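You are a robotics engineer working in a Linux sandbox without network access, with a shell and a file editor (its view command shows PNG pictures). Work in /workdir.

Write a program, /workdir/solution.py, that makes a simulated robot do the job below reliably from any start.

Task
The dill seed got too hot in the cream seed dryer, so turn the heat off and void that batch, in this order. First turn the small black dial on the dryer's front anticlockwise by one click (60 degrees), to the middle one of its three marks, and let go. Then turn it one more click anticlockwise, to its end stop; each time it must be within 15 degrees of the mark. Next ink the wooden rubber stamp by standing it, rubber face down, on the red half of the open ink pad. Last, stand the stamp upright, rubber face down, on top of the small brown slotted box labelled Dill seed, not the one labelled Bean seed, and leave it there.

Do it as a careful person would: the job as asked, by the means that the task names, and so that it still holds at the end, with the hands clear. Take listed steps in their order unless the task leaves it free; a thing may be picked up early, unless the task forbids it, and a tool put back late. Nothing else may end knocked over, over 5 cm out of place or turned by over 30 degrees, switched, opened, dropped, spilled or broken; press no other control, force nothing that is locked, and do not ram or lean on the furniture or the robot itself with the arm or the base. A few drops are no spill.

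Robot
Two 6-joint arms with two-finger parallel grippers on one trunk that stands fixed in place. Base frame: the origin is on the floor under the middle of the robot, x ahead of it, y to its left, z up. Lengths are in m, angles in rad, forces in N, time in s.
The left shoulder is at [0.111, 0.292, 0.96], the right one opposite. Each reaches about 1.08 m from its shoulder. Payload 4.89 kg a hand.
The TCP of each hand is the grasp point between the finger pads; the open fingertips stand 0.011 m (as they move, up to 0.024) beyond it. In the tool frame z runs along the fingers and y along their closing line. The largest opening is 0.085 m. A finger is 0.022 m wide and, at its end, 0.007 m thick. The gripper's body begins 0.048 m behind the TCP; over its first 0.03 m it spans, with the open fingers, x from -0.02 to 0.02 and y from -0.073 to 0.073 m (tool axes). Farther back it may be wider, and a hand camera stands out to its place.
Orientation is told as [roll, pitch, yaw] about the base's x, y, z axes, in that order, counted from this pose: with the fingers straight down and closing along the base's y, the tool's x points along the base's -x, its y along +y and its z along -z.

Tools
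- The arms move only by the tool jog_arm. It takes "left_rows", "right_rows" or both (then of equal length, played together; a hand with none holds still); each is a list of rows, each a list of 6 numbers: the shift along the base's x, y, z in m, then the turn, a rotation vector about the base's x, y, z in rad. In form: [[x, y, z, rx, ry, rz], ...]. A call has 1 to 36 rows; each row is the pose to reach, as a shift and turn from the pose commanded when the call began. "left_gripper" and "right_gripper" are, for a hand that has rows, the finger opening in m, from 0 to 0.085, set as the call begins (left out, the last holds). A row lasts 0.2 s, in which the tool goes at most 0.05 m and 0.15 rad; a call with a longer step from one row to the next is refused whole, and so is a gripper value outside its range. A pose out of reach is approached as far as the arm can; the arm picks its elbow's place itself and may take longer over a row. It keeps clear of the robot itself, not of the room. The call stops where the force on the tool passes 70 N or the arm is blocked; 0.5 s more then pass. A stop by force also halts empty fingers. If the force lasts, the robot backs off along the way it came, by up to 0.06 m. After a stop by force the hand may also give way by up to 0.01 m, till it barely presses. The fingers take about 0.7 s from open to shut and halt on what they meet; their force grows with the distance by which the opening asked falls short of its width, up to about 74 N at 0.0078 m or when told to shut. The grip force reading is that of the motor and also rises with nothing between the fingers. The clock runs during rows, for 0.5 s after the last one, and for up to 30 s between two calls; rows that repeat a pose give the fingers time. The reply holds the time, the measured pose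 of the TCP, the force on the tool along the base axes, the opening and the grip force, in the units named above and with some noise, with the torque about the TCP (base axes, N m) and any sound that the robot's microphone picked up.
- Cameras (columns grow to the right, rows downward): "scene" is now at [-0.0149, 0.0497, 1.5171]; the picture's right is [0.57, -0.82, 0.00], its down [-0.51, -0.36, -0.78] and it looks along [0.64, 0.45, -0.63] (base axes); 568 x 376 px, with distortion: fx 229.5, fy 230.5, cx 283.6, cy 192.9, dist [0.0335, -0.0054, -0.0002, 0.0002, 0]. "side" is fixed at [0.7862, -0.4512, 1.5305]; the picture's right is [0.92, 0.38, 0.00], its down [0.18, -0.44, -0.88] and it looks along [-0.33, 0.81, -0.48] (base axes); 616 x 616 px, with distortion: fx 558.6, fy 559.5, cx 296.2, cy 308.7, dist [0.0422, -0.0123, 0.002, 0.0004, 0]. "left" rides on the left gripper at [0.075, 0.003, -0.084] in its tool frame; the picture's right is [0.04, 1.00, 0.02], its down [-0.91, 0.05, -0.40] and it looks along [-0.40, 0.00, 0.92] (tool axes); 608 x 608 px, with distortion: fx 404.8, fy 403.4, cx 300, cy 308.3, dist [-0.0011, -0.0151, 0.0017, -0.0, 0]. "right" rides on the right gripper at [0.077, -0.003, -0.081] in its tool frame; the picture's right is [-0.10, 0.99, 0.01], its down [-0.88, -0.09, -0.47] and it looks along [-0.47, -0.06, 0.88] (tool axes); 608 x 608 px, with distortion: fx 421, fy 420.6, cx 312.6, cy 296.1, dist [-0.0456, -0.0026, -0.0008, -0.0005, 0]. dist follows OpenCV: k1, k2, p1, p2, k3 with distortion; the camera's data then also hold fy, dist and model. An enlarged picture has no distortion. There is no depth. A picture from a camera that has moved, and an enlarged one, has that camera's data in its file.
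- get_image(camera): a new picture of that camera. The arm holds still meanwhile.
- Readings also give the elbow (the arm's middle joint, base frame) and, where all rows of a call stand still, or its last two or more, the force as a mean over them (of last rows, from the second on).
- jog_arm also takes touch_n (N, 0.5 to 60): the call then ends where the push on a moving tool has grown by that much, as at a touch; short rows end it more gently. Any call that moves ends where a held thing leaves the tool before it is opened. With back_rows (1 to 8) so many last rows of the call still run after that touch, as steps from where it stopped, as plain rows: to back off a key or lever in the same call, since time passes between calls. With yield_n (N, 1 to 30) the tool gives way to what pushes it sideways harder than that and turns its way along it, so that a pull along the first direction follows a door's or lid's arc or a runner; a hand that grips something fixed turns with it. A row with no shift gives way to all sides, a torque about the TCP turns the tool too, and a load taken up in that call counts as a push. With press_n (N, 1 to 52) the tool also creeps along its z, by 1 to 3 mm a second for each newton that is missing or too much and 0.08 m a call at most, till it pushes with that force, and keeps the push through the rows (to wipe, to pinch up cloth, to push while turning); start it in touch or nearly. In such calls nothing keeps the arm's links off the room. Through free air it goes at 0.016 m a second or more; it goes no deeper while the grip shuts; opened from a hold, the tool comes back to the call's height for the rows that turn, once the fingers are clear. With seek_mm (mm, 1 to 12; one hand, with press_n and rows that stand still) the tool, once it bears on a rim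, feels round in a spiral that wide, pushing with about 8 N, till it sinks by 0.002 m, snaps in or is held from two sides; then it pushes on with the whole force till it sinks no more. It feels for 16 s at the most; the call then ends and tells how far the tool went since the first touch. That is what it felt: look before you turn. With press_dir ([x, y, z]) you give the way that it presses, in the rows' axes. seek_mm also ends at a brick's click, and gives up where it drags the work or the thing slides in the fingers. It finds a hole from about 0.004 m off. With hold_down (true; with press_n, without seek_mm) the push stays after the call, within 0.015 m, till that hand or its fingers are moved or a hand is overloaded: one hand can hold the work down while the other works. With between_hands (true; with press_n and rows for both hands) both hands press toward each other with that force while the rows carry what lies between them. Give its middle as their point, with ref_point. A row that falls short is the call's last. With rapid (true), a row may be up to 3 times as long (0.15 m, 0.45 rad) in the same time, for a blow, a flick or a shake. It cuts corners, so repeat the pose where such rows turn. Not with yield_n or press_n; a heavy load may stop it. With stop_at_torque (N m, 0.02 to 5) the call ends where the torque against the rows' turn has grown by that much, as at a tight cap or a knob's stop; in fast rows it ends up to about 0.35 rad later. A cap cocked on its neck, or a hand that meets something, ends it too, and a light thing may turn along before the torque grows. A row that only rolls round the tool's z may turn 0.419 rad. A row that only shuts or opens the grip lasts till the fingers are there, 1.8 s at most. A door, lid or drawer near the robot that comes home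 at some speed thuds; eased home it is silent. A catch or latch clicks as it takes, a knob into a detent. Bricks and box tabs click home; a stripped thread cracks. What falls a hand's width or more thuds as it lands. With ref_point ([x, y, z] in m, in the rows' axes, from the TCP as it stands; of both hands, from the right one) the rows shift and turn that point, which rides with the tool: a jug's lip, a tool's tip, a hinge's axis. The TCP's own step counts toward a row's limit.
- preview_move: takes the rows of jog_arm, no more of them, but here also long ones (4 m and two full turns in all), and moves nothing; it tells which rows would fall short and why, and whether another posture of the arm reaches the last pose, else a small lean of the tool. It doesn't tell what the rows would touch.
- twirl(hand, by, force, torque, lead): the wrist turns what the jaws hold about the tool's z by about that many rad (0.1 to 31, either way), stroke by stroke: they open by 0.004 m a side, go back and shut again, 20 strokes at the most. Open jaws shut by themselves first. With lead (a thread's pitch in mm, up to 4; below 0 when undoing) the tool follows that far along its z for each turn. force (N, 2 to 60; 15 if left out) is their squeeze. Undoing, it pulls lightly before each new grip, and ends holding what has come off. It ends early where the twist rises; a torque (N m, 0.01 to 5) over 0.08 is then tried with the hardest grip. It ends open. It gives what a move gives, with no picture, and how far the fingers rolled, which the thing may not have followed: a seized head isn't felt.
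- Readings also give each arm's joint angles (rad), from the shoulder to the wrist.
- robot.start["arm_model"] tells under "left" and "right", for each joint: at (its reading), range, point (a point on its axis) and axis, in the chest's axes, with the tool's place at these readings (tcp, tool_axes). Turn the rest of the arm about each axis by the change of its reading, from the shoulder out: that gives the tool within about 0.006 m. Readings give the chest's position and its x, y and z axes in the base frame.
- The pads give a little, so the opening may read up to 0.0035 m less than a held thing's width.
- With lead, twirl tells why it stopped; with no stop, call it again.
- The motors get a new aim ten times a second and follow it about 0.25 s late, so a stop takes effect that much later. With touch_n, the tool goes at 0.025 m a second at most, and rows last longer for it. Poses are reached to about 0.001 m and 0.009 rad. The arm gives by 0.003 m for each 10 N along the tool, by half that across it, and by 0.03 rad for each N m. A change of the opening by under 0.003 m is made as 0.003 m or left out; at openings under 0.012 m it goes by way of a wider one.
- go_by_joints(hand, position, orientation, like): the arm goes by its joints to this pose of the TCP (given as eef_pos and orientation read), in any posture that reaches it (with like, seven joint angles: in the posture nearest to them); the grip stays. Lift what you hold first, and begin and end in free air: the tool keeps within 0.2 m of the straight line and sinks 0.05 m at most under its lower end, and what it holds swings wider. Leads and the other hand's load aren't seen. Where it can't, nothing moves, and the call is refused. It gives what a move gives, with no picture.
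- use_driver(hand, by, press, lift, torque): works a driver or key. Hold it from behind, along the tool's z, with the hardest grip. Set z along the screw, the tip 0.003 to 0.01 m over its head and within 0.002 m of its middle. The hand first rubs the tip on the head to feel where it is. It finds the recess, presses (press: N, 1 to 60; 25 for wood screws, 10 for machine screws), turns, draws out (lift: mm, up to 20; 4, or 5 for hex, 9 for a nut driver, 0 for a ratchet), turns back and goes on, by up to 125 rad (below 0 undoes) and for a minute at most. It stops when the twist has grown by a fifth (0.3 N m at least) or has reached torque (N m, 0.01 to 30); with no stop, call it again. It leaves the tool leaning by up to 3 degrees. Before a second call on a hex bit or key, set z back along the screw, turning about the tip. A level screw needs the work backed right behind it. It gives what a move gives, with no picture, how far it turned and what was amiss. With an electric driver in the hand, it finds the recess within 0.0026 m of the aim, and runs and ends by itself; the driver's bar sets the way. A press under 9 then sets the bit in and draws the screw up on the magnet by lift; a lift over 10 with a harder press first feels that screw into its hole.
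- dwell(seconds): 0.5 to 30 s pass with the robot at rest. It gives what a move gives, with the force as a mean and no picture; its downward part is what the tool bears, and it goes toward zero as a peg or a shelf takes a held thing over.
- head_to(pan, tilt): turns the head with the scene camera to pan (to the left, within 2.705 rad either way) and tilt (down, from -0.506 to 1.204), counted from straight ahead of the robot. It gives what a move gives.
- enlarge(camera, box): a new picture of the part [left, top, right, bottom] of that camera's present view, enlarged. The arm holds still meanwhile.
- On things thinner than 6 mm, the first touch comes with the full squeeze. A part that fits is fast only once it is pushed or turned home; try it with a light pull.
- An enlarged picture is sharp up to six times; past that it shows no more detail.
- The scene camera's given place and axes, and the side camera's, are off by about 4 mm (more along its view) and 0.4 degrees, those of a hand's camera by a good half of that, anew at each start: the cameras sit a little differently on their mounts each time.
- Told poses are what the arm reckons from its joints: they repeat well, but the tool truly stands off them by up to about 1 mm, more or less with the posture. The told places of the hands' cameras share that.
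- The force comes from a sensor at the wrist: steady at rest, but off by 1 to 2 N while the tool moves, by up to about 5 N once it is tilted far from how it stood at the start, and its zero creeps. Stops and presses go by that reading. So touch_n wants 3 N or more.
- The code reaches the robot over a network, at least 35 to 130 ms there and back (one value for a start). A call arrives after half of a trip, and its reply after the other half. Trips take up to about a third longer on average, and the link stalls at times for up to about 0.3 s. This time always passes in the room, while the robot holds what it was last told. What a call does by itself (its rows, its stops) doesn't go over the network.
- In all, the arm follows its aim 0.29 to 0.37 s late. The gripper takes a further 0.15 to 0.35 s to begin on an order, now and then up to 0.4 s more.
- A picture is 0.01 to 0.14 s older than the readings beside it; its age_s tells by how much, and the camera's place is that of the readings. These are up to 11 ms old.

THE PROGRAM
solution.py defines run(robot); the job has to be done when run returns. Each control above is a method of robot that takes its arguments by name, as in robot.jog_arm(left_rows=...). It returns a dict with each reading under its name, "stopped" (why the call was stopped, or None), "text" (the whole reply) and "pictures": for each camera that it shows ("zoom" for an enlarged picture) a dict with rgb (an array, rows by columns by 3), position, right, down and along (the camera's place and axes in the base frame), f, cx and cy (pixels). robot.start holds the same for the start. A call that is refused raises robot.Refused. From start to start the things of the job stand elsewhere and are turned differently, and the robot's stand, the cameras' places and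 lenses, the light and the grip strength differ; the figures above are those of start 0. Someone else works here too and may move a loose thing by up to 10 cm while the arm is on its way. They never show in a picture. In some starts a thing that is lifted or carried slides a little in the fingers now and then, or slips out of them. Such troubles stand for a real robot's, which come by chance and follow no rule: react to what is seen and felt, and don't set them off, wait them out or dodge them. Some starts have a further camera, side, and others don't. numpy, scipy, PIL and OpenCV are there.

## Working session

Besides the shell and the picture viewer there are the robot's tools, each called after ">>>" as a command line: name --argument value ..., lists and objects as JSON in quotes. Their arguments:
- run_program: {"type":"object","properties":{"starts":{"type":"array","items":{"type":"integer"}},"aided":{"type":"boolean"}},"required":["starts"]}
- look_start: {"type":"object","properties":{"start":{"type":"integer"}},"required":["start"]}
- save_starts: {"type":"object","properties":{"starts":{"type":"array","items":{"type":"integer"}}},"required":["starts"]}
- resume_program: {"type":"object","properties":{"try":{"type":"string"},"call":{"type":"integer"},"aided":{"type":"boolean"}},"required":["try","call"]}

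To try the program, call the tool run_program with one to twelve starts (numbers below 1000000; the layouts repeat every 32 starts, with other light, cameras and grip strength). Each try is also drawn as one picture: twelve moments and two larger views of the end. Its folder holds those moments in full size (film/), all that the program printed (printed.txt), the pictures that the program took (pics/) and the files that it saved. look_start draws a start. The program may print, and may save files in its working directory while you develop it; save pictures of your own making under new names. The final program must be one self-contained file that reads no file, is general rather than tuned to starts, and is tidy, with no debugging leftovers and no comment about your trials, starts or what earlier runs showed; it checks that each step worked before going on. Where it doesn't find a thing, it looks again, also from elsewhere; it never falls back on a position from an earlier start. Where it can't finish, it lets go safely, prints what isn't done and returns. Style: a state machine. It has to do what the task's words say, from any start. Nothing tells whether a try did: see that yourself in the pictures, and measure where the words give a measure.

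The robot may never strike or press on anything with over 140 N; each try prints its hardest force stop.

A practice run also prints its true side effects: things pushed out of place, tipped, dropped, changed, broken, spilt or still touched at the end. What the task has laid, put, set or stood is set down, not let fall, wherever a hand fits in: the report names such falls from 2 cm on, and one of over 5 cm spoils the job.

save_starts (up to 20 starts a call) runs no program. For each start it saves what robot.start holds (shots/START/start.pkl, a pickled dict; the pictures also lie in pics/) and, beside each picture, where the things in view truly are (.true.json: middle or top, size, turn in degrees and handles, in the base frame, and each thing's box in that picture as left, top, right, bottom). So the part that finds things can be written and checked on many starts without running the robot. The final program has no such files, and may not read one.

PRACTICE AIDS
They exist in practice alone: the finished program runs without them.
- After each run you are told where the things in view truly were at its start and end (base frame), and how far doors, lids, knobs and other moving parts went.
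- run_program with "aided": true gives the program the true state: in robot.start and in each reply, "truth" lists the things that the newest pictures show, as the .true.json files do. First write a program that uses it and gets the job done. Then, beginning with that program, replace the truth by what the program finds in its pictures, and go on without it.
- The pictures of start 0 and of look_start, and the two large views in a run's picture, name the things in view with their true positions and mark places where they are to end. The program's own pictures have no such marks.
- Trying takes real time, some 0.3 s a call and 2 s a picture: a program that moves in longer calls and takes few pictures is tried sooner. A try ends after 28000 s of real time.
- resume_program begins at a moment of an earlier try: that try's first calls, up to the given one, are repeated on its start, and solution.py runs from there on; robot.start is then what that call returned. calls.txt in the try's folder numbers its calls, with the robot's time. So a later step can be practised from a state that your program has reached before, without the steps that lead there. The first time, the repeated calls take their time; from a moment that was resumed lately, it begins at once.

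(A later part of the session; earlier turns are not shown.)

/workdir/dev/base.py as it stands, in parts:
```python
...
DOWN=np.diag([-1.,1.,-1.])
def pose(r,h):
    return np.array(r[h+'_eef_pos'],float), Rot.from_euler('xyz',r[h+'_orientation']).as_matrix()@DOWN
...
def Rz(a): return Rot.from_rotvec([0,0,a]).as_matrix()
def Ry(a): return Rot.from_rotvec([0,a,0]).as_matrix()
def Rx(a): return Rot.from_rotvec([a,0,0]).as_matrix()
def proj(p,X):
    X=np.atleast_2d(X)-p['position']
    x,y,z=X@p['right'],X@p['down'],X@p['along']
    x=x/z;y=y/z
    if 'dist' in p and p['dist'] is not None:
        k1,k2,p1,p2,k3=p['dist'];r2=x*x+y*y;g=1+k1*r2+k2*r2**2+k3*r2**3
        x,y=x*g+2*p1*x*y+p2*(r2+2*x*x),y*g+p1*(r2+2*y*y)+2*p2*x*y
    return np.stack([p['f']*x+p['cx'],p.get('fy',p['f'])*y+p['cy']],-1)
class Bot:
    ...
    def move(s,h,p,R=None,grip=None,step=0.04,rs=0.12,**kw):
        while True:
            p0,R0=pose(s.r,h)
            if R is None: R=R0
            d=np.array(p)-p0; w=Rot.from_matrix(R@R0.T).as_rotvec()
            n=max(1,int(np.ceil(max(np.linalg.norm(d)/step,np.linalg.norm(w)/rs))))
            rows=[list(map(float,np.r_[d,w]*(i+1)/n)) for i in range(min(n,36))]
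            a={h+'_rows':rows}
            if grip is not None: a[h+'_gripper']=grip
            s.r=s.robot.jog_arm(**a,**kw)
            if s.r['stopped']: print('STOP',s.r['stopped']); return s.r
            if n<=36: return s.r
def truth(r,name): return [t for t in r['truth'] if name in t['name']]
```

```bash
cd /workdir; ls -R runs/002_start14; head -c 5000 runs/002_start14/printed.txt; cat runs/002_start14/calls.txt; cat > mont.py <<'E'
import sys,glob
from PIL import Image, ImageDraw
out=sys.argv[1]; cols=int(sys.argv[2]); S=int(sys.argv[3]); fs=sys.argv[4:]
W=Image.new('RGB',(S*cols,S*((len(fs)+cols-1)//cols)))
for i,f in enumerate(fs):
    im=Image.open(f).convert('RGB'); k=S/max(im.size); im=im.resize((int(im.size[0]*k),int(im.size[1]*k)),Image.LANCZOS)
    ImageDraw.Draw(im).text((3,3),f[-44:],fill=(255,255,0))
    W.paste(im,(S*(i%cols),S*(i//cols)))
W.save(out)
E
python3 mont.py pics/m.png 4 480 runs/002_start14/pics/*.png
```

```text
runs/002_start14:
calls.txt
film
film.png
pics
printed.txt
solution.py

runs/002_start14/film:
00_0s.png
01_0s.png
02_7s.png
03_7s.png
04_7s.png
05_12s.png
06_12s.png
07_18s.png
08_18s.png
09_18s.png
10_18s.png
11_18s.png

runs/002_start14/pics:
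000_left.json
000_left.png
000_right.json
000_right.png
000_scene.json
000_scene.png
000_side.json
000_side.png
001_zoom.json
001_zoom.png
002_zoom.json
002_zoom.png
003_zoom.json
003_zoom.png
004_zoom.json
004_zoom.png
005_zoom.json
005_zoom.png
006_zoom.json
006_zoom.png
008_left.json
008_left.png
010_left.json
010_left.png
011_zoom.json
011_zoom.png
016_right.json
016_right.png
018_right.json
018_right.png
021_right.json
021_right.png
025_right.json
025_right.png
['Refused', 'start']
6.50 times; it has an f, cx and cy of its own
{'zoom': {'position': array([0.4404, 0.9096, 1.3536]), 'right': array([-0.9861, -0.1663,  0.    ]), 'down': array([-0.0245,  0.1454, -0.9891]), 'along': array([ 0.1645, -0.9753, -0.1474]), 'f': 5300.2, 'cx': 1745.0, 'cy': -891.5, 'age_s': 0.042, 'rgb': (616, 616, 3)}}
6.44 times; it has an f, cx and cy of its own
{'zoom': {'position': array([0.4404, 0.9096, 1.3536]), 'right': array([-0.9861, -0.1663,  0.    ]), 'down': array([-0.0245,  0.1454, -0.9891]), 'along': array([ 0.1645, -0.9753, -0.1474]), 'f': 5246.9, 'cx': 17.5, 'cy': -911.4, 'age_s': 0.042, 'rgb': (616, 616, 3)}}
6.45 times; it has an f, cx and cy of its own
{'zoom': {'position': array([0.4404, 0.9096, 1.3536]), 'right': array([-0.9861, -0.1663,  0.    ]), 'down': array([-0.0245,  0.1454, -0.9891]), 'along': array([ 0.1645, -0.9753, -0.1474]), 'f': 5255.7, 'cx': 575.5, 'cy': -1046.1, 'age_s': 0.042, 'rgb': (616, 616, 3)}}
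4.00 times; it has an f, cx and cy of its own
{'zoom': {'position': array([-0.0027, -0.0086,  1.511 ]), 'right': array([-0.1027, -0.9947,  0.    ]), 'down': array([-0.679 ,  0.0701, -0.7308]), 'along': array([ 0.7269, -0.0751, -0.6826]), 'f': 973.9, 'cx': 818.2, 'cy': 411.0, 'age_s': 0.055, 'rgb': (377, 568, 3)}}
3.94 times; it has an f, cx and cy of its own
{'zoom': {'position': array([-0.0027, -0.0086,  1.511 ]), 'right': array([-0.1027, -0.9947,  0.    ]), 'down': array([-0.679 ,  0.0701, -0.7308]), 'along': array([ 0.7269, -0.0751, -0.6826]), 'f': 958.6, 'cx': 111.7, 'cy': 140.8, 'age_s': 0.055, 'rgb': (377, 568, 3)}}
3.94 times; it has an f, cx and cy of its own
{'zoom': {'position': array([-0.0027, -0.0086,  1.511 ]), 'right': array([-0.1027, -0.9947,  0.    ]), 'down': array([-0.679 ,  0.0701, -0.7308]), 'along': array([ 0.7269, -0.0751, -0.6826]), 'f': 957.8, 'cx': 181.7, 'cy': 207.0, 'age_s': 0.055, 'rgb': (377, 568, 3)}}
clock: 3.5
left_eef_pos: [0.6204, 0.3387, 1.1857]
left_orientation: [-0.002, -0.96, -0.005]
left_ft_force: [-0.4, -2.1, 1.4]
left_moment: [0.2, 0.06, 0.29]
left_opening: 0.0852
left_finger_force: 0.0
left_joint angles: [-0.152, -0.19, 0.0, 2.11, 2.873, 1.442, -0.091]
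left_elbow: [-0.0181, 0.401, 1.377]
right_eef_pos: [0.319, -0.2209, 1.3182]
right_orientation: [0.0, 0.0, 0.0]
right_ft_force: [0.1, -0.2, 0.0]
right_moment: [0.02, 0.0, 0.0]
right_opening: 0.0852
right_finger_force: 0.1
right_joint angles: [0.232, -0.335, 0.0, 1.374, 1.038, 1.571, 0.232]
right_elbow: [-0.0781, -0.4451, 1.3611]
left joints allow a turn about the tool's z of: [2.967, -3.142]
chest position: [-0.0, 0.0001, 0.9598]
chest axes: [[1.0, 0.0, -0.0001], [0.0, 1.0, 0.0], [0.0001, 0.0, 1.0]]
head pan, tilt: [-0.103, 0.75] ['stopped', 'text', 'clock', 'left_eef_pos', 'left_orientation', 'left_ft_force', 'left_moment', 'left_opening', 'left_finger_force', 'left_joint angles', 'left_elbow', 'right_eef_pos', 'right_orientation', 'right_ft_force', 'right_moment', 'right_opening', 'right_finger_force', 'right_joint angles', 'right_elbow', "left joints allow a turn about the tool's z of", 'chest position', 'chest axes', 'head pan, tilt', 'truth', 'pictures'] []
taken ['stopped', 'text', 'taken', 'truth', 'pictures']
{'stopped': None, 'text': 'left hand would fall short: row 2 (row 2: joint 3 at its end (1 is at the shoulder); short by 0.384 m and 0.0 rad; no clear posture reaches the last pose from here)', 'left hand would fall short': 'row 2 (row 2: joint 3 at its end (1 is at the shoulder); short by 0.384 m and 0.0 rad; no clear posture reaches the last pose from here)', 'truth': [{'name': 'seed dryer heat dial', 'centre': [0.711, 0.339, 1.117], 'handles': [[0.705, 0.339, 1.117]], 'moves': 'turns', 'axis': [1.0, 0.0, 0.0], 'pivot': [0.719, 0.339, 1.117], 'now': 60.0, 'shut_open': [-60.0, 60.0]}, {'name': 'rubber stamp', 'centre': [0.563, -0.221, 0.904], 'size': [0.062, 0.032, 0.078], 'yaw': -103.0, 'tilt': 0, 'foot_top_z': [0.865, 0.943], 'handles': [[0.563, -0.221, 0.926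]]}, {'name': 'ink pad', 'top': [0.729, -0.362, 0.879], 'size': [0.096, 0.058], 'yaw': 86.0}, {'name': 'seed drying box', 'centre': [0.685, -0.182, 0.88], 'size': [0.1, 0.07, 0.03], 'yaw': -178.0, 'tilt': 0, 'foot_top_z': [0.865, 0.895]}, {'name': 'seed dryer start key', 'centre': [0.718, 0.134, 1.117], 'handles': [[0.715, 0.134, 1.117]], 'moves': 'slides', 'axis': [1.0, 0.0, 0.0], 'now': -0.0, 'shut_open': [0.0, 0.003]}, {'name': 'seed dryer door', 'centre': [0.726, 0.232, 0.978], 'handles': [[0.694, 0.104, 0.98]], 'moves': 'turns', 'axis': [0.0, 0.0, -1.0], 'pivot': [0.724, 0.39, 0.865], 'now': 0.0, 'shut_open': [0.0, 100.0]}, {'name': 'seed dryer', 'centre': [0.862, 0.235, 1.008], 'size': [0.32, 0.285, 0.285], 'yaw': -90.0, 'tilt': 0, 'foot_top_z': [0.865, 1.15]}], 'pictures': {}}
clock: 17.8
left_eef_pos: [0.5551, 0.3385, 1.2318]
left_orientation: [0.0, -0.96, 0.004]
left_ft_force: [-0.5, -2.4, 1.7]
left_moment: [0.25, 0.13, 0.3]
left_opening: 0.0852
left_finger_force: 0.0
left_joint angles: [-0.18, 1 0.1 s enlarge
2 0.3 s enlarge
3 0.4 s enlarge
4 0.5 s enlarge
5 0.6 s enlarge
6 0.7 s enlarge
7 3.5 s jog_arm
8 3.6 s get_image
9 4.8 s jog_arm
10 4.9 s get_image
11 5.0 s enlarge
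12 6.6 s jog_arm
13 6.7 s preview_move
14 9.1 s jog_arm
15 9.2 s get_image
16 10.6 s jog_arm
17 10.7 s get_image
18 11.8 s jog_arm
19 11.9 s get_image
20 13.3 s jog_arm
21 14.9 s jog_arm
22 16.3 s jog_arm
23 16.4 s get_image
24 17.8 s head_to
```

View /workdir/pics/m.png

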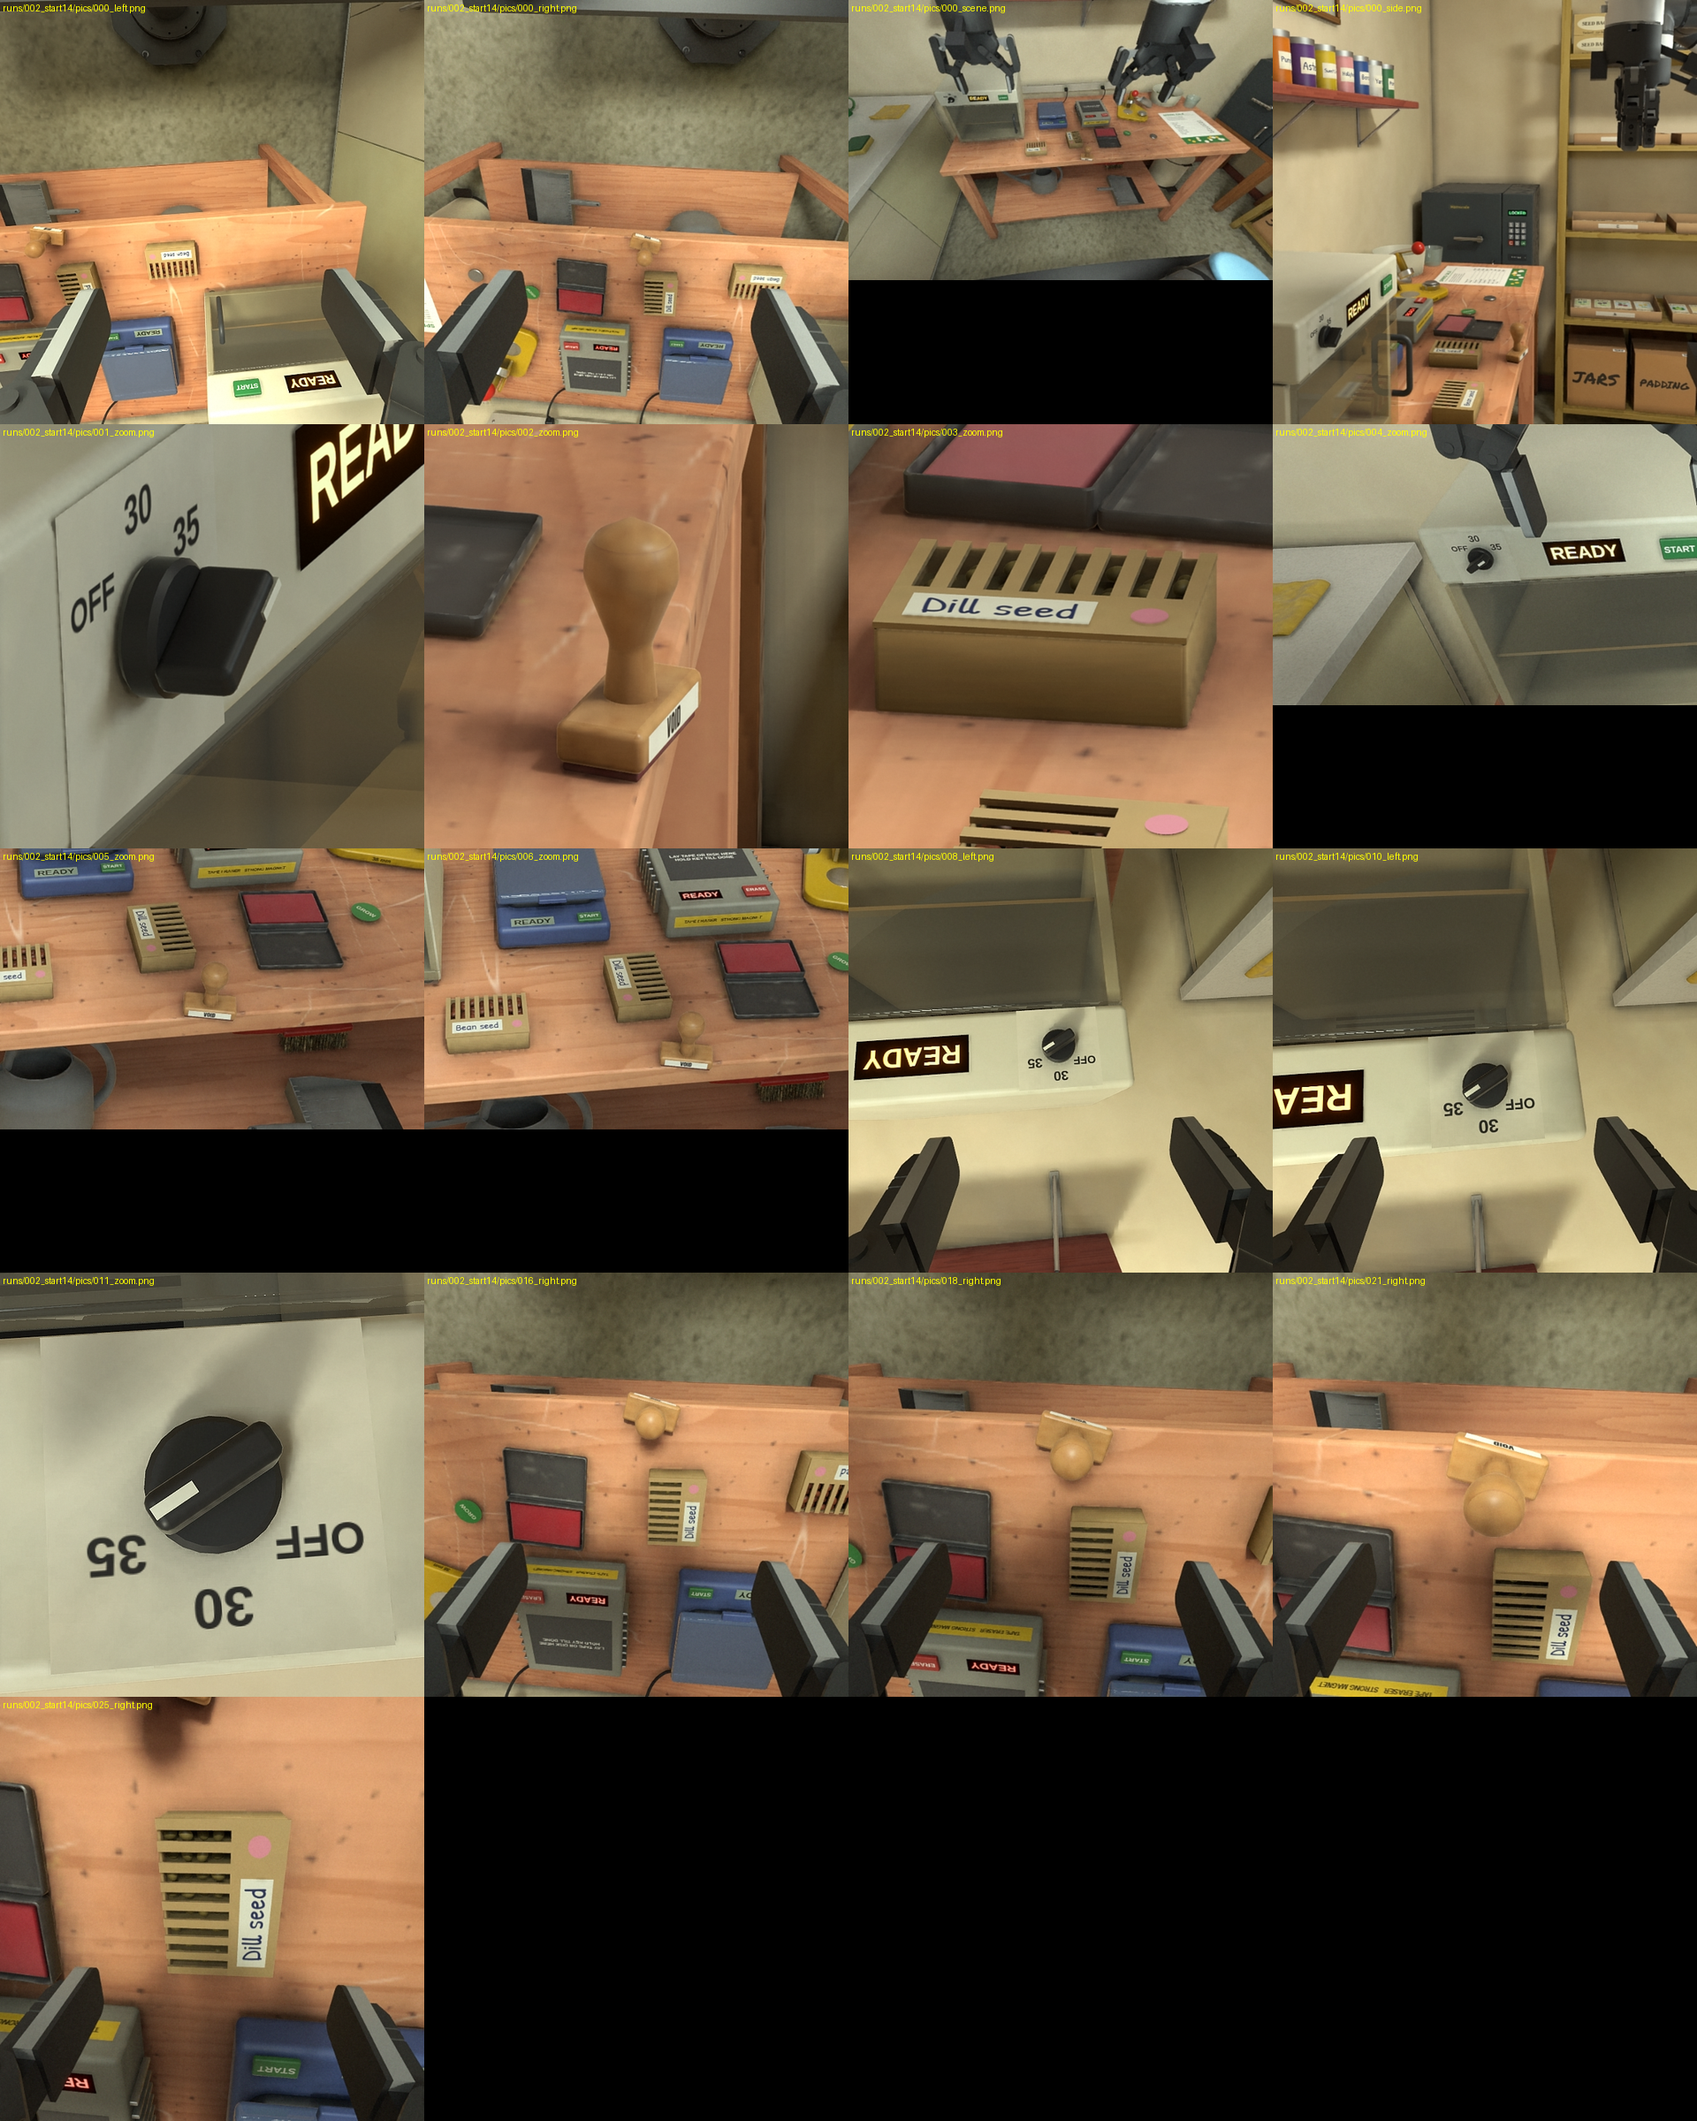

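```bash
cd /workdir; cat > dev/kin.py <<'E'
from base import *
class Kin:
    def __init__(s,st,h):
        m=st['arm_model'][h]; s.idx=[i for i,a in enumerate(m['axis']) if np.any(a)]
        C=np.array(st['chest position'])
        s.q0=np.array(m['at'])[s.idx]; s.rng=np.array(m['range'])[s.idx]; s.pt=np.array(m['point'])[s.idx]+C
        s.ax=np.array(m['axis'])[s.idx]; s.ax/=np.linalg.norm(s.ax,axis=1)[:,None]; s.tcp=np.array(m['tcp'])+C; s.R=Rot.from_matrix(np.array(m['tool_axes']).T).as_matrix()
    def fk(s,q):
        R=np.eye(3);t=np.zeros(3);P=[];A=[]
        Rs=Rot.from_rotvec(s.ax*(q-s.q0)[:,None]).as_matrix()
        for i in range(6):
            P.append(R@s.pt[i]+t);A.append(R@s.ax[i])
            t=t+R@(s.pt[i]-Rs[i]@s.pt[i]);R=R@Rs[i]
        return R@s.tcp+t,R@s.R,np.array(P),np.array(A)
    def ik(s,q,p,R):
        q=q.copy()
        for _ in range(40):
            p0,R0,P,A=s.fk(q); e=np.r_[p-p0,0.3*Rot.from_matrix(R@R0.T).as_rotvec()]
            J=np.r_[np.cross(A,p0-P).T,0.3*A.T]
            if np.linalg.norm(e)<1e-4: return q,np.linalg.svd(J)[1][-1]
            d=J.T@np.linalg.solve(J@J.T+1e-5*np.eye(6),e); q+=d*min(1,0.3/np.abs(d).max())
        return None,0
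    def path(s,q,p,R,n=15):
        p0,R0,_,_=s.fk(q); w=Rot.from_matrix(R@R0.T).as_rotvec(); m=9;lim=9
        for i in range(1,n+1):
            q,sv=s.ik(q,p0+(p-p0)*i/n,Rot.from_rotvec(w*i/n).as_matrix()@R0)
            if q is None: return None,0,0
            m=min(m,sv); lim=min(lim,(q-s.rng[:,0]).min(),(s.rng[:,1]-q).min())
        return q,m,lim
if __name__=='__main__':
  for sidx in [16,0,19,17,14,15,5,6]:
    st=pickle.load(open(f'shots/{sidx}/start.pkl','rb')); T=json.load(open(f'shots/{sidx}/pics/000_scene.true.json'))['things']
    d=[t for t in T if 'dial' in t['name']][0]; o=np.array(d['pivot']); yaw=np.arctan2(d['axis'][1],d['axis'][0])
    for h in ['left','right']:
      k=Kin(st,h)
      for tilt in [-15,0,15,30,45]:
        q=k.q0; out=[]
        def P(ang,back,tilt=tilt):
            R=Rz(yaw)@Rx(np.radians(ang))@Ry(-np.radians(90-tilt))@DOWN
            return o-Rz(yaw)[:,0]*0.014-R[:,2]*(0.022+back),R
        q,sv,lim=k.path(q,*P(0,0.06,45))
        if q is None: continue
        for ang,back in [(0,.03),(60,.03),(60,0),(0,0),(-60,0),(-60,.03)]:
            q,sv,lim=k.path(q,*P(ang,back))
            if q is None: out.append('X');break
            out.append(f'{sv:.3f}/{lim:.2f} {np.degrees(q).round().astype(int)}' if back and ang else f'{sv:.3f}/{lim:.2f}')
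        print(sidx,h,tilt,' | '.join(out))
E
PYTHONPATH=dev python3 dev/kin.py
```

```text
Traceback (most recent call last):
  File "/workdir/dev/kin.py", line 1, in <module>
    from base import *
  File "/workdir/dev/base.py", line 1, in <module>
    import numpy as np, cv2, pickle, json
ModuleNotFoundError: No module named 'cv2'
```

```bash
cd /workdir; python3 mont.py pics/m.png 3 616 runs/002_start2/pics/00[1-3]_zoom.png runs/002_start2/pics/011_zoom.png runs/002_start2/pics/02*_right.png; ls runs/002_start2/pics; cat runs/002_start2/pics/001_zoom.json
```

```text
000_left.json
000_left.png
000_right.json
000_right.png
000_scene.json
000_scene.png
000_side.json
000_side.png
001_zoom.json
001_zoom.png
002_zoom.json
002_zoom.png
003_zoom.json
003_zoom.png
004_zoom.json
004_zoom.png
005_zoom.json
005_zoom.png
006_zoom.json
006_zoom.png
008_left.json
008_left.png
010_left.json
010_left.png
011_zoom.json
011_zoom.png
016_right.json
016_right.png
018_right.json
018_right.png
021_right.json
021_right.png
025_right.json
025_right.png
{"position": [0.6333, -0.9041, 1.4188], "right": [0.9864, 0.1644, 0.0], "down": [0.0676, -0.4058, -0.9115], "along": [-0.1499, 0.8991, -0.4114], "f": 3386.2, "cx": -505.6, "cy": 916.3, "age_s": 0.042}
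```

View /workdir/pics/m.png

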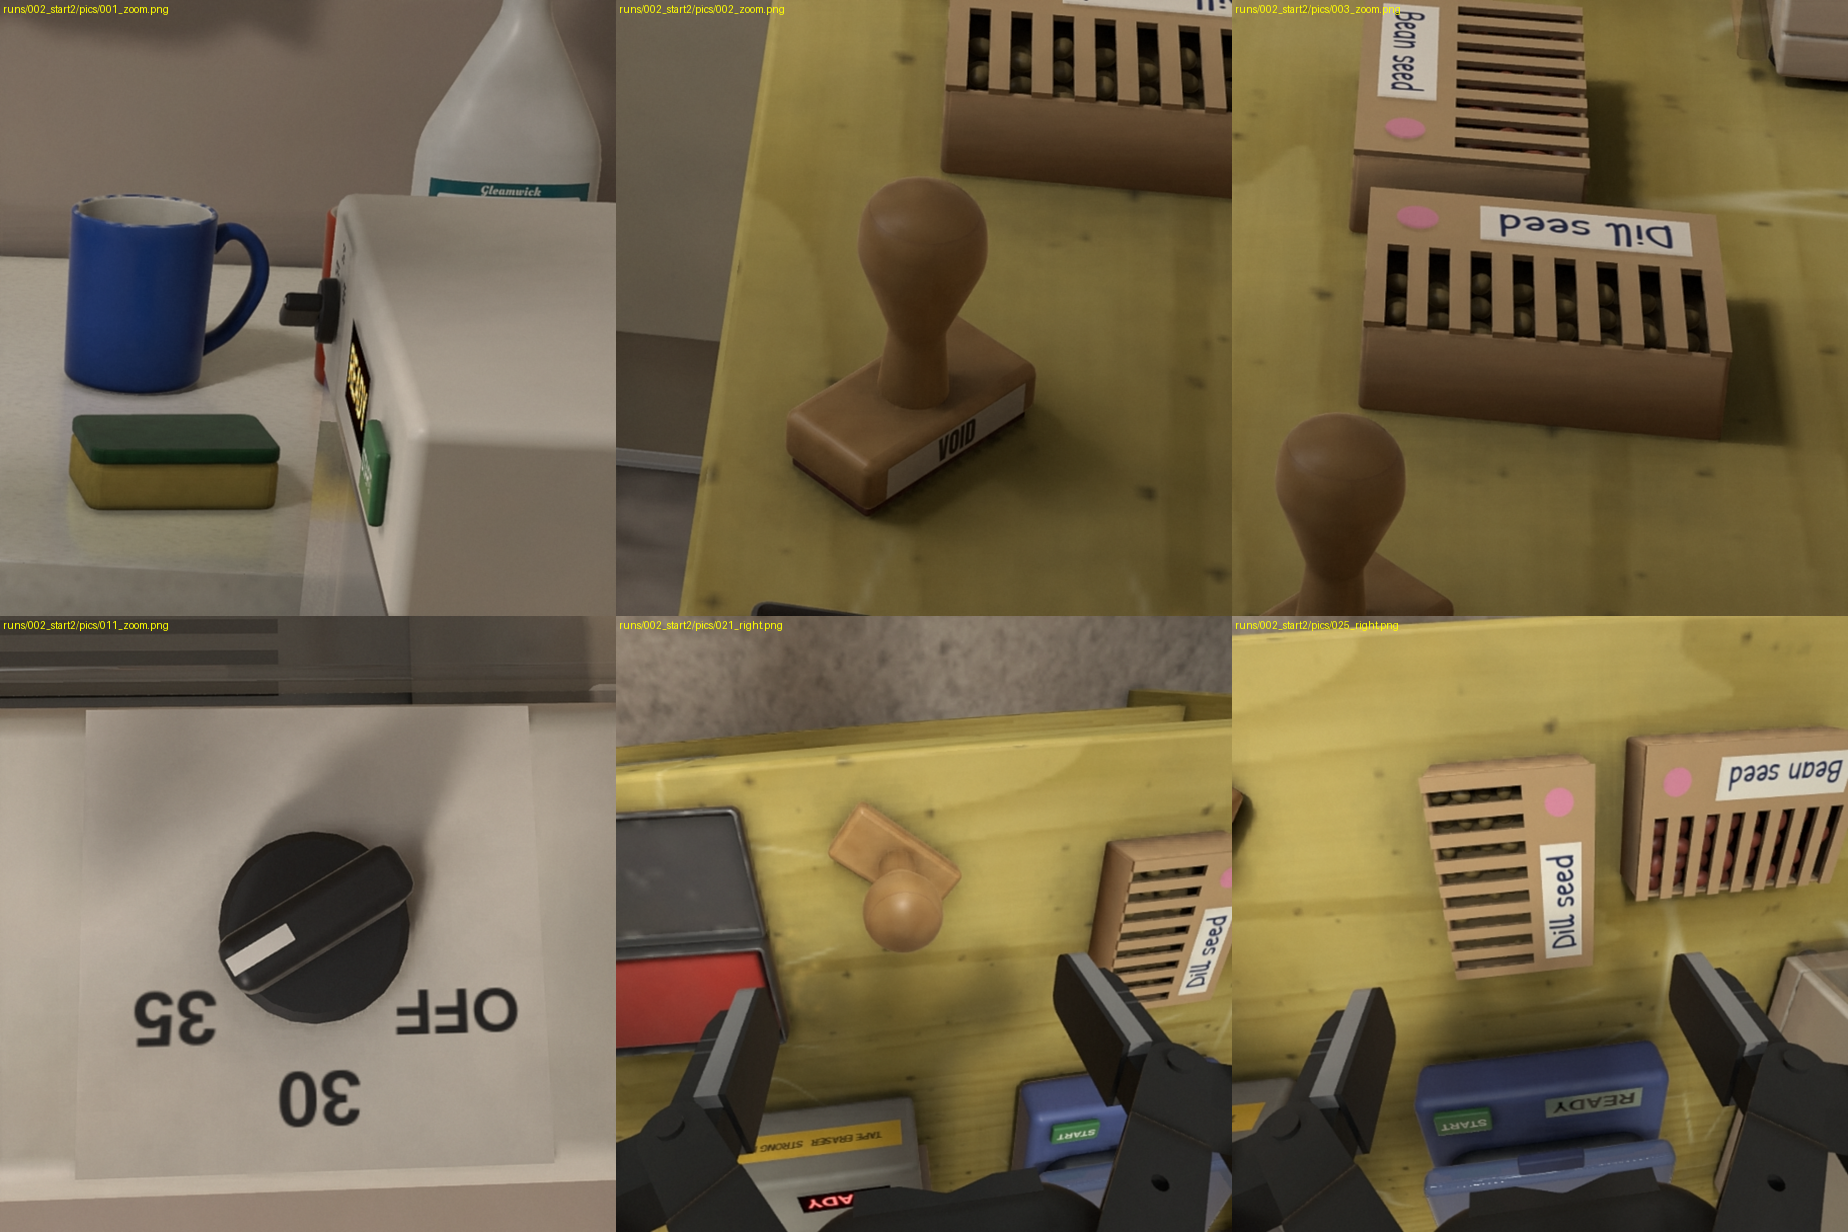

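```bash
cd /workdir; python3 dev/kin.py
```

```text
16 left -15 0.031/-0.69 | 0.039/-1.42 [-145  -19  139   13   26 -256] | 0.058/-1.56 | 0.025/-1.55 | 0.006/-1.32 | X
16 left 0 0.031/-0.09 | 0.047/-1.13 [-160  -47  143    6   27 -240] | 0.039/-1.13 | 0.039/-1.06 | 0.039/-0.02 | 0.044/0.18 [-160  -47  143    6   27 -120]
16 left 15 0.030/0.29 | X
16 left 30 0.033/0.49 | X
16 left 45 0.053/0.58 | 0.045/0.15 [-76 -40 155 184  97 -65] | 0.050/0.15 | 0.058/0.18 | 0.070/0.53 | 0.115/0.76 [-126  -15  116   45   39  -85]
0 left -15 0.006/-0.76 | 0.024/-1.36 [-127   -8  135  351   10   73] | 0.017/-1.33 | 0.021/-0.66 | 0.062/-0.44 | 0.043/-0.23 [-114   16  166  286   32   73]
0 left 0 0.006/-0.04 | 0.014/0.01 [-128   -1  163  252    4  -60] | 0.017/0.02 | 0.045/0.10 | 0.045/0.10 | 0.014/0.01 [-128   -1  163  252    4   60]
0 left 15 0.019/0.16 | 0.019/-0.03 [-114  -35  166  207   32  -73] | 0.029/-0.02 | 0.036/0.06 | 0.012/0.14 | 0.012/0.20 [-127  -41  140   56   10  -73]
0 left 30 0.047/0.36 | 0.047/0.11 [-81 -29 157 203  79 -66] | 0.053/0.12 | 0.060/0.17 | 0.042/0.34 | 0.043/0.54 [-121  -27  129   56   21  -74]
0 left 45 0.072/0.56 | 0.081/0.29 [-57 -21 147 193 115 -58] | 0.087/0.29 | 0.090/0.31 | 0.077/0.54 | 0.081/0.76 [-115  -16  118   55   31  -73]
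19 left -15 0.010/-0.73 | 0.029/-1.38 [-128    0  129  352   10   72] | 0.020/-1.36 | 0.022/-0.77 | 0.064/-0.44 | 0.058/-0.20 [-121   18  160  284   28   75]
19 left 0 0.011/0.04 | 0.018/0.13 [-130    7  157  254    5  -60] | 0.020/0.13 | 0.044/0.20 | 0.044/0.20 | 0.018/0.13 [-130    7  157  254    5   60]
19 left 15 0.024/0.19 | 0.025/0.02 [-121  -21  163  216   27  -75] | 0.038/0.02 | 0.038/0.11 | 0.014/0.19 | 0.014/0.30 [-128  -31  138   64   10  -73]
19 left 30 0.054/0.39 | 0.055/0.11 [-97 -27 158 205  65 -70] | 0.056/0.12 | 0.064/0.18 | 0.048/0.38 | 0.050/0.62 [-124  -19  125   59   22  -76]
19 left 45 0.082/0.59 | 0.082/0.27 [-72 -21 149 197 103 -63] | 0.083/0.27 | 0.091/0.31 | 0.085/0.58 | 0.089/0.84 [-119   -9  113   56   32  -75]
17 left -15 0.040/-0.47 | 0.026/-0.49 [-110   17  142  298   10  -12] | 0.028/-0.41 | 0.055/-0.31 | 0.082/-0.29 | 0.065/-0.09 [-85  20 160 278  58  66]
17 left 0 0.040/0.05 | 0.052/0.06 [-104    5  160  255   25  -60] | 0.053/0.07 | 0.069/0.15 | 0.069/0.15 | 0.052/0.06 [-104    5  160  255   25   60]
17 left 15 0.043/0.12 | 0.045/0.07 [-84 -13 160 229  58 -66] | 0.058/0.07 | 0.061/0.15 | 0.036/0.18 | 0.015/0.11 [-110  -24  158  174   10   12]
17 left 30 0.066/0.33 | 0.068/0.21 [-60 -15 152 213  96 -62] | 0.077/0.21 | 0.078/0.25 | 0.029/0.34 | 0.029/0.39 [-108  -30  137   87   15  -48]
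17 left 45 0.087/0.56 | 0.096/0.38 [-44 -11 142 196 124 -53] | 0.101/0.38 | 0.104/0.40 | 0.061/0.55 | 0.062/0.68 [-104  -17  122   69   26  -60]
14 left -15 0.129/0.14 | 0.133/0.14 [-19  27 129 255  58 -56] | 0.133/0.32 | 0.143/0.21 | 0.143/0.21 | 0.137/0.38 [  2  29 125 251 105  59]
14 left 0 0.128/0.56 | 0.133/0.56 [ -9  20 131 241  81 -60] | 0.133/0.56 | 0.141/0.60 | 0.141/0.60 | 0.133/0.56 [ -9  20 131 241  81  60]
14 left 15 0.129/0.59 | 0.130/0.60 [  2  16 127 225 105 -59] | 0.134/0.65 | 0.136/0.66 | 0.126/0.64 | 0.118/0.56 [-19  12 132 226  58  56]
14 left 30 0.138/0.72 | 0.124/0.72 [ 10  15 119 207 126 -53] | 0.124/0.78 | 0.129/0.76 | 0.104/0.69 | 0.095/0.62 [-27   8 128 203  39  45]
14 left 45 0.145/0.91 | 0.100/0.50 [ 16  16 110 181 141 -40] | 0.100/0.50 | 0.109/0.59 | 0.079/0.79 | 0.072/0.75 [-30   4 121 166  28  22]
15 left -15 0.143/0.34 | 0.153/0.34 [-16  39 106 244  55 -56] | 0.153/0.52 | 0.161/0.41 | 0.165/0.41 | 0.161/0.54 [  0  39 106 242  96  60]
15 left 0 0.143/0.70 | 0.163/0.70 [ -8  32 110 233  75 -60] | 0.163/0.71 | 0.169/0.75 | 0.169/0.75 | 0.163/0.70 [ -8  32 110 233  75  60]
15 left 15 0.142/0.93 | 0.152/0.93 [  0  28 109 220  96 -60] | 0.158/0.93 | 0.156/0.98 | 0.144/0.98 | 0.138/0.95 [-16  28 110 218  55  56]
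15 left 30 0.142/1.04 | 0.145/0.95 [  7  27 103 204 116 -56] | 0.145/0.95 | 0.148/1.00 | 0.113/1.08 | 0.107/1.03 [-21  25 105 197  38  44]
15 left 45 0.141/1.21 | 0.121/0.66 [ 12  29  93 184 132 -48] | 0.121/0.66 | 0.126/0.73 | 0.084/1.20 | 0.079/1.16 [-23  24  98 162  28  22]
5 left -15 0.118/0.74 | 0.150/0.74 [ 21  59  63 221  57 -56] | 0.136/0.86 | 0.133/0.80 | 0.137/0.80 | 0.149/0.89 [ 31  58  66 222  93  60]
5 left 0 0.116/0.99 | 0.189/1.03 [ 26  52  71 214  74 -60] | 0.172/0.97 | 0.172/0.97 | 0.172/0.97 | 0.173/0.98 [ 26  52  71 214  74  60]
5 left 15 0.114/0.97 | 0.165/1.10 [ 31  49  72 203  93 -60] | 0.160/1.03 | 0.160/1.04 | 0.155/1.02 | 0.155/1.02 [ 21  50  70 201  57  56]
5 left 30 0.112/0.95 | 0.139/1.02 [ 37  49  65 189 111 -58] | 0.135/0.99 | 0.133/1.00 | 0.121/0.96 | 0.120/0.97 [ 17  50  63 181  41  46]
5 left 45 0.106/0.88 | 0.107/0.74 [ 41  52  53 169 128 -51] | 0.105/0.74 | 0.101/0.80 | 0.086/0.79 | 0.085/0.80 [ 15  51  52 149  30  27]
5 right -15 0.075/0.19 | X
5 right 0 0.075/0.19 | 0.075/0.19 [ 28  54  68 212 159  60] | 0.076/0.20 | 0.083/0.24 | 0.083/0.24 | 0.075/0.19 [ 28  54  68 212 159 -60]
5 right 15 0.080/0.29 | 0.083/0.30 [ 24  41  86 205 142  70] | 0.116/0.49 | 0.086/0.32 | 0.040/0.03 | 0.034/0.00 [ 29  49  67 159 170 -14]
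5 right 30 0.095/0.49 | 0.098/0.51 [ 19  31  97 201 123  73] | 0.140/0.83 | 0.098/0.51 | 0.039/0.09 | 0.038/0.09 [ 28  50  42  70 164  50]
5 right 45 0.101/0.71 | 0.107/0.75 [ 12  24 103 196 102  72] | 0.151/1.07 | 0.104/0.73 | X
6 left -15 0.117/0.75 | 0.155/0.75 [ 26  58  65 221  59 -56] | 0.142/0.89 | 0.139/0.83 | 0.140/0.83 | 0.148/0.90 [ 37  57  67 221  95  60]
6 left 0 0.115/0.98 | 0.188/1.05 [ 31  51  72 213  77 -60] | 0.173/1.00 | 0.173/1.00 | 0.173/1.00 | 0.174/1.00 [ 31  51  72 213  77  60]
6 left 15 0.113/0.97 | 0.164/1.12 [ 37  48  71 202  95 -60] | 0.158/1.05 | 0.158/1.06 | 0.157/1.04 | 0.157/1.05 [ 26  48  71 200  59  56]
6 left 30 0.111/0.95 | 0.138/0.99 [ 42  48  64 187 113 -57] | 0.133/0.98 | 0.132/0.99 | 0.124/0.98 | 0.123/0.99 [ 22  48  64 181  43  47]
6 left 45 0.105/0.87 | 0.105/0.71 [ 46  52  51 166 129 -50] | 0.102/0.71 | 0.100/0.77 | 0.089/0.80 | 0.088/0.82 [ 20  50  54 151  32  30]
6 right -15 0.069/0.17 | 0.034/-0.01 [ 27  66  43 251 171   9] | 0.034/-0.01 | 0.044/0.04 | 0.096/0.32 | 0.121/0.47 [ 22  45  92 239 143 -71]
6 right 0 0.070/0.17 | 0.071/0.17 [ 25  46  83 218 160  60] | 0.071/0.18 | 0.079/0.22 | 0.079/0.22 | 0.071/0.17 [ 25  46  83 218 160 -60]
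6 right 15 0.076/0.27 | 0.079/0.29 [ 22  33  99 209 143  71] | 0.110/0.47 | 0.082/0.31 | 0.036/0.02 | 0.030/-0.01 [ 27  39  82 159 171  -9]
6 right 30 0.095/0.48 | 0.098/0.50 [ 16  23 108 204 123  73] | 0.134/0.82 | 0.098/0.50 | 0.042/0.09 | 0.042/0.09 [ 26  39  60  73 164  53]
6 right 45 0.108/0.70 | 0.113/0.75 [  8  15 114 198 101  72] | 0.144/0.88 | 0.111/0.73 | 0.051/0.30 | 0.038/0.30 [ 24  55  23  36 152  67]
```

```bash
cd /workdir; cat dev/base.py > solution.py; sed -n '2,/^if __name__/p' dev/kin.py | head -n -1 >> solution.py; cat >> solution.py <<'E'
LOG=[]
def run(robot):
    try: go(robot)
    finally: pickle.dump(LOG,open('log.pkl','wb'))
def go(robot):
    b=Bot(robot); st=robot.start
    def snap(tag,cam,X=None,half=None):
        r=robot.get_image(camera=cam); p=r['pictures'][cam]; LOG.append((tag,cam,p,r['truth'],{k:v for k,v in b.r.items() if k not in('pictures','truth')}))
        if X is not None:
            u=proj(p,X)[0]; H,W=p['rgb'].shape[:2]
            z=robot.enlarge(camera=cam,box=[max(0,int(u[0]-half*W/H)),max(0,int(u[1]-half)),min(W,int(u[0]+half*W/H)),min(H,int(u[1]+half))])
            LOG.append((tag+'_z',cam,z['pictures']['zoom'],r['truth'],None))
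        return r
    def rep(tag,h):
        r=b.r; extra=[l for l in r['text'].split('\n') if not l.startswith(('left','right','chest','head','clock'))]
        print(tag,r['clock'],r[h+'_eef_pos'],'F',r[h+'_ft_force'],'M',r[h+'_moment'],'op',r[h+'_opening'],r[h+'_finger_force'],r['stopped'],extra)
    dial=truth(st,'dial')[0]
    a=np.array(dial['axis']);a/=np.linalg.norm(a);yaw=np.arctan2(a[1],a[0]); o=np.array(dial['pivot'])
    F=Rz(yaw)
    tilt=45 if yaw>0.4 else 30
    def P(ang,back,tilt=tilt):
        R=F@Rx(np.radians(ang))@Ry(-np.radians(90-tilt))@DOWN
        return o-a*0.008-R@[-0.011,0,0.024+back],R
    h='left'
    b.move(h,*P(0,0.10,50)); rep('look',h); snap('dial0',h,o,100)
    b.move(h,*P(-20,0.05,45)); snap('dial1',h,o,100)
    b.move(h,*P(30,0.05,45)); snap('dial2',h,o,100)
    for a0 in [60,0]:
        b.move(h,*P(a0,0.035)); rep('pre',h); snap(f'dialpre{a0}',h,o,120)
        b.move(h,*P(a0,0.03),grip=0.025)
        b.move(h,*P(a0,0),step=0.005,touch_n=6); rep('in',h)
        b.r=robot.jog_arm(left_rows=[[0]*6]*4,left_gripper=0.003); rep('closed',h); snap(f'dialgrip{a0}',h,o,120)
        p0,_=pose(b.r,h)
        for k in range(3):
            p0,_=pose(b.r,h)
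            b.r=robot.jog_arm(left_rows=[[0,0,0,*(-a*np.radians(20)*(i+1)/4)] for i in range(4)],ref_point=list(o-a*0.014-p0)); rep('turn',h)
        print(truth(robot.get_image(camera=h),'dial')[0]['now'])
        b.r=robot.jog_arm(left_rows=[[0]*6]*3,left_gripper=0.03); rep('open',h)
        b.move(h,*P(a0-60,0.035),grip=0.085)
        print(truth(snap(f'dialafter{a0}',h,o,120),'dial')[0]['now'])
    b.move(h,*P(0,0.10,50)); snap('dialend',h,o,100)
    b.move(h,np.array([0.38,0.55,1.3]),DOWN)
    stamp=truth(st,'stamp')[0]; box=truth(st,'drying box')[0]; pad=truth(st,'pad')[0]
    h='left' if yaw>0.4 else 'right'
    if h=='left': b.move('right',[0.36,-0.4,1.3],DOWN)
    R=F@DOWN
    for i,(x,y) in enumerate([(-0.2,-0.4),(-0.2,-0.52),(-0.2,-0.64)]):
        b.move(h,o+F@[x,y,0.03],R); r=snap(f'survey{i}',h)
    def wrap(x): return (x+np.pi/2)%np.pi-np.pi/2
    for name in ['pad','drying box']:
        r=snap('x',h)
        stamp=truth(r,'stamp')[0]; tgt=truth(r,name)[0]
        d=wrap(np.radians(tgt['yaw']-stamp['yaw']))
        R=Rz(yaw-d/2)@DOWN; R2=Rz(yaw+d/2)@DOWN
        for hh in [0.12,0.05]:
            g=np.array(stamp['handles'][0])
            b.move(h,g+[0,0,hh],R); r=snap(f'over{hh}',h); stamp=truth(r,'stamp')[0]; print(stamp)
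        g=np.array(stamp['handles'][0])
        b.move(h,g+[0,0,0.05],R)
        b.move(h,g+[0,0,0.002],R,step=0.02); snap('around',h)
        b.r=robot.jog_arm(**{h+'_rows':[[0]*6]*5,h+'_gripper':0.026}); rep('grip',h); snap('grip',h)
        b.move(h,[g[0],g[1],o[2]-0.252+0.063+0.045],R,step=0.02); rep('lift',h); r=snap('lift',h); print(truth(r,'stamp'))
        for k in range(2):
            tgt=truth(r,name)[0]
            t=np.array(tgt['top']) if 'top' in tgt else np.array(tgt['centre'])+[0,0,0.015]
            b.move(h,[t[0],t[1],o[2]-0.252+0.063+0.045],R2,step=0.025); rep('carry',h); r=snap('carry',h); print(truth(r,'stamp'),tgt)
        b.move(h,t+[0,0,0.058],R2,step=0.003,touch_n=4); rep('down',h); snap('down',h)
        b.r=robot.jog_arm(**{h+'_rows':[[0]*6]*4,h+'_gripper':0.085}); rep('rel',h)
        b.move(h,t+[0,0,0.12],R2,step=0.02); r=snap('placed',h); print(truth(r,'stamp'))
        b.move(h,t+[0,0,0.2],R2); snap('placedhi',h)
E
```

```text
(no output)
```

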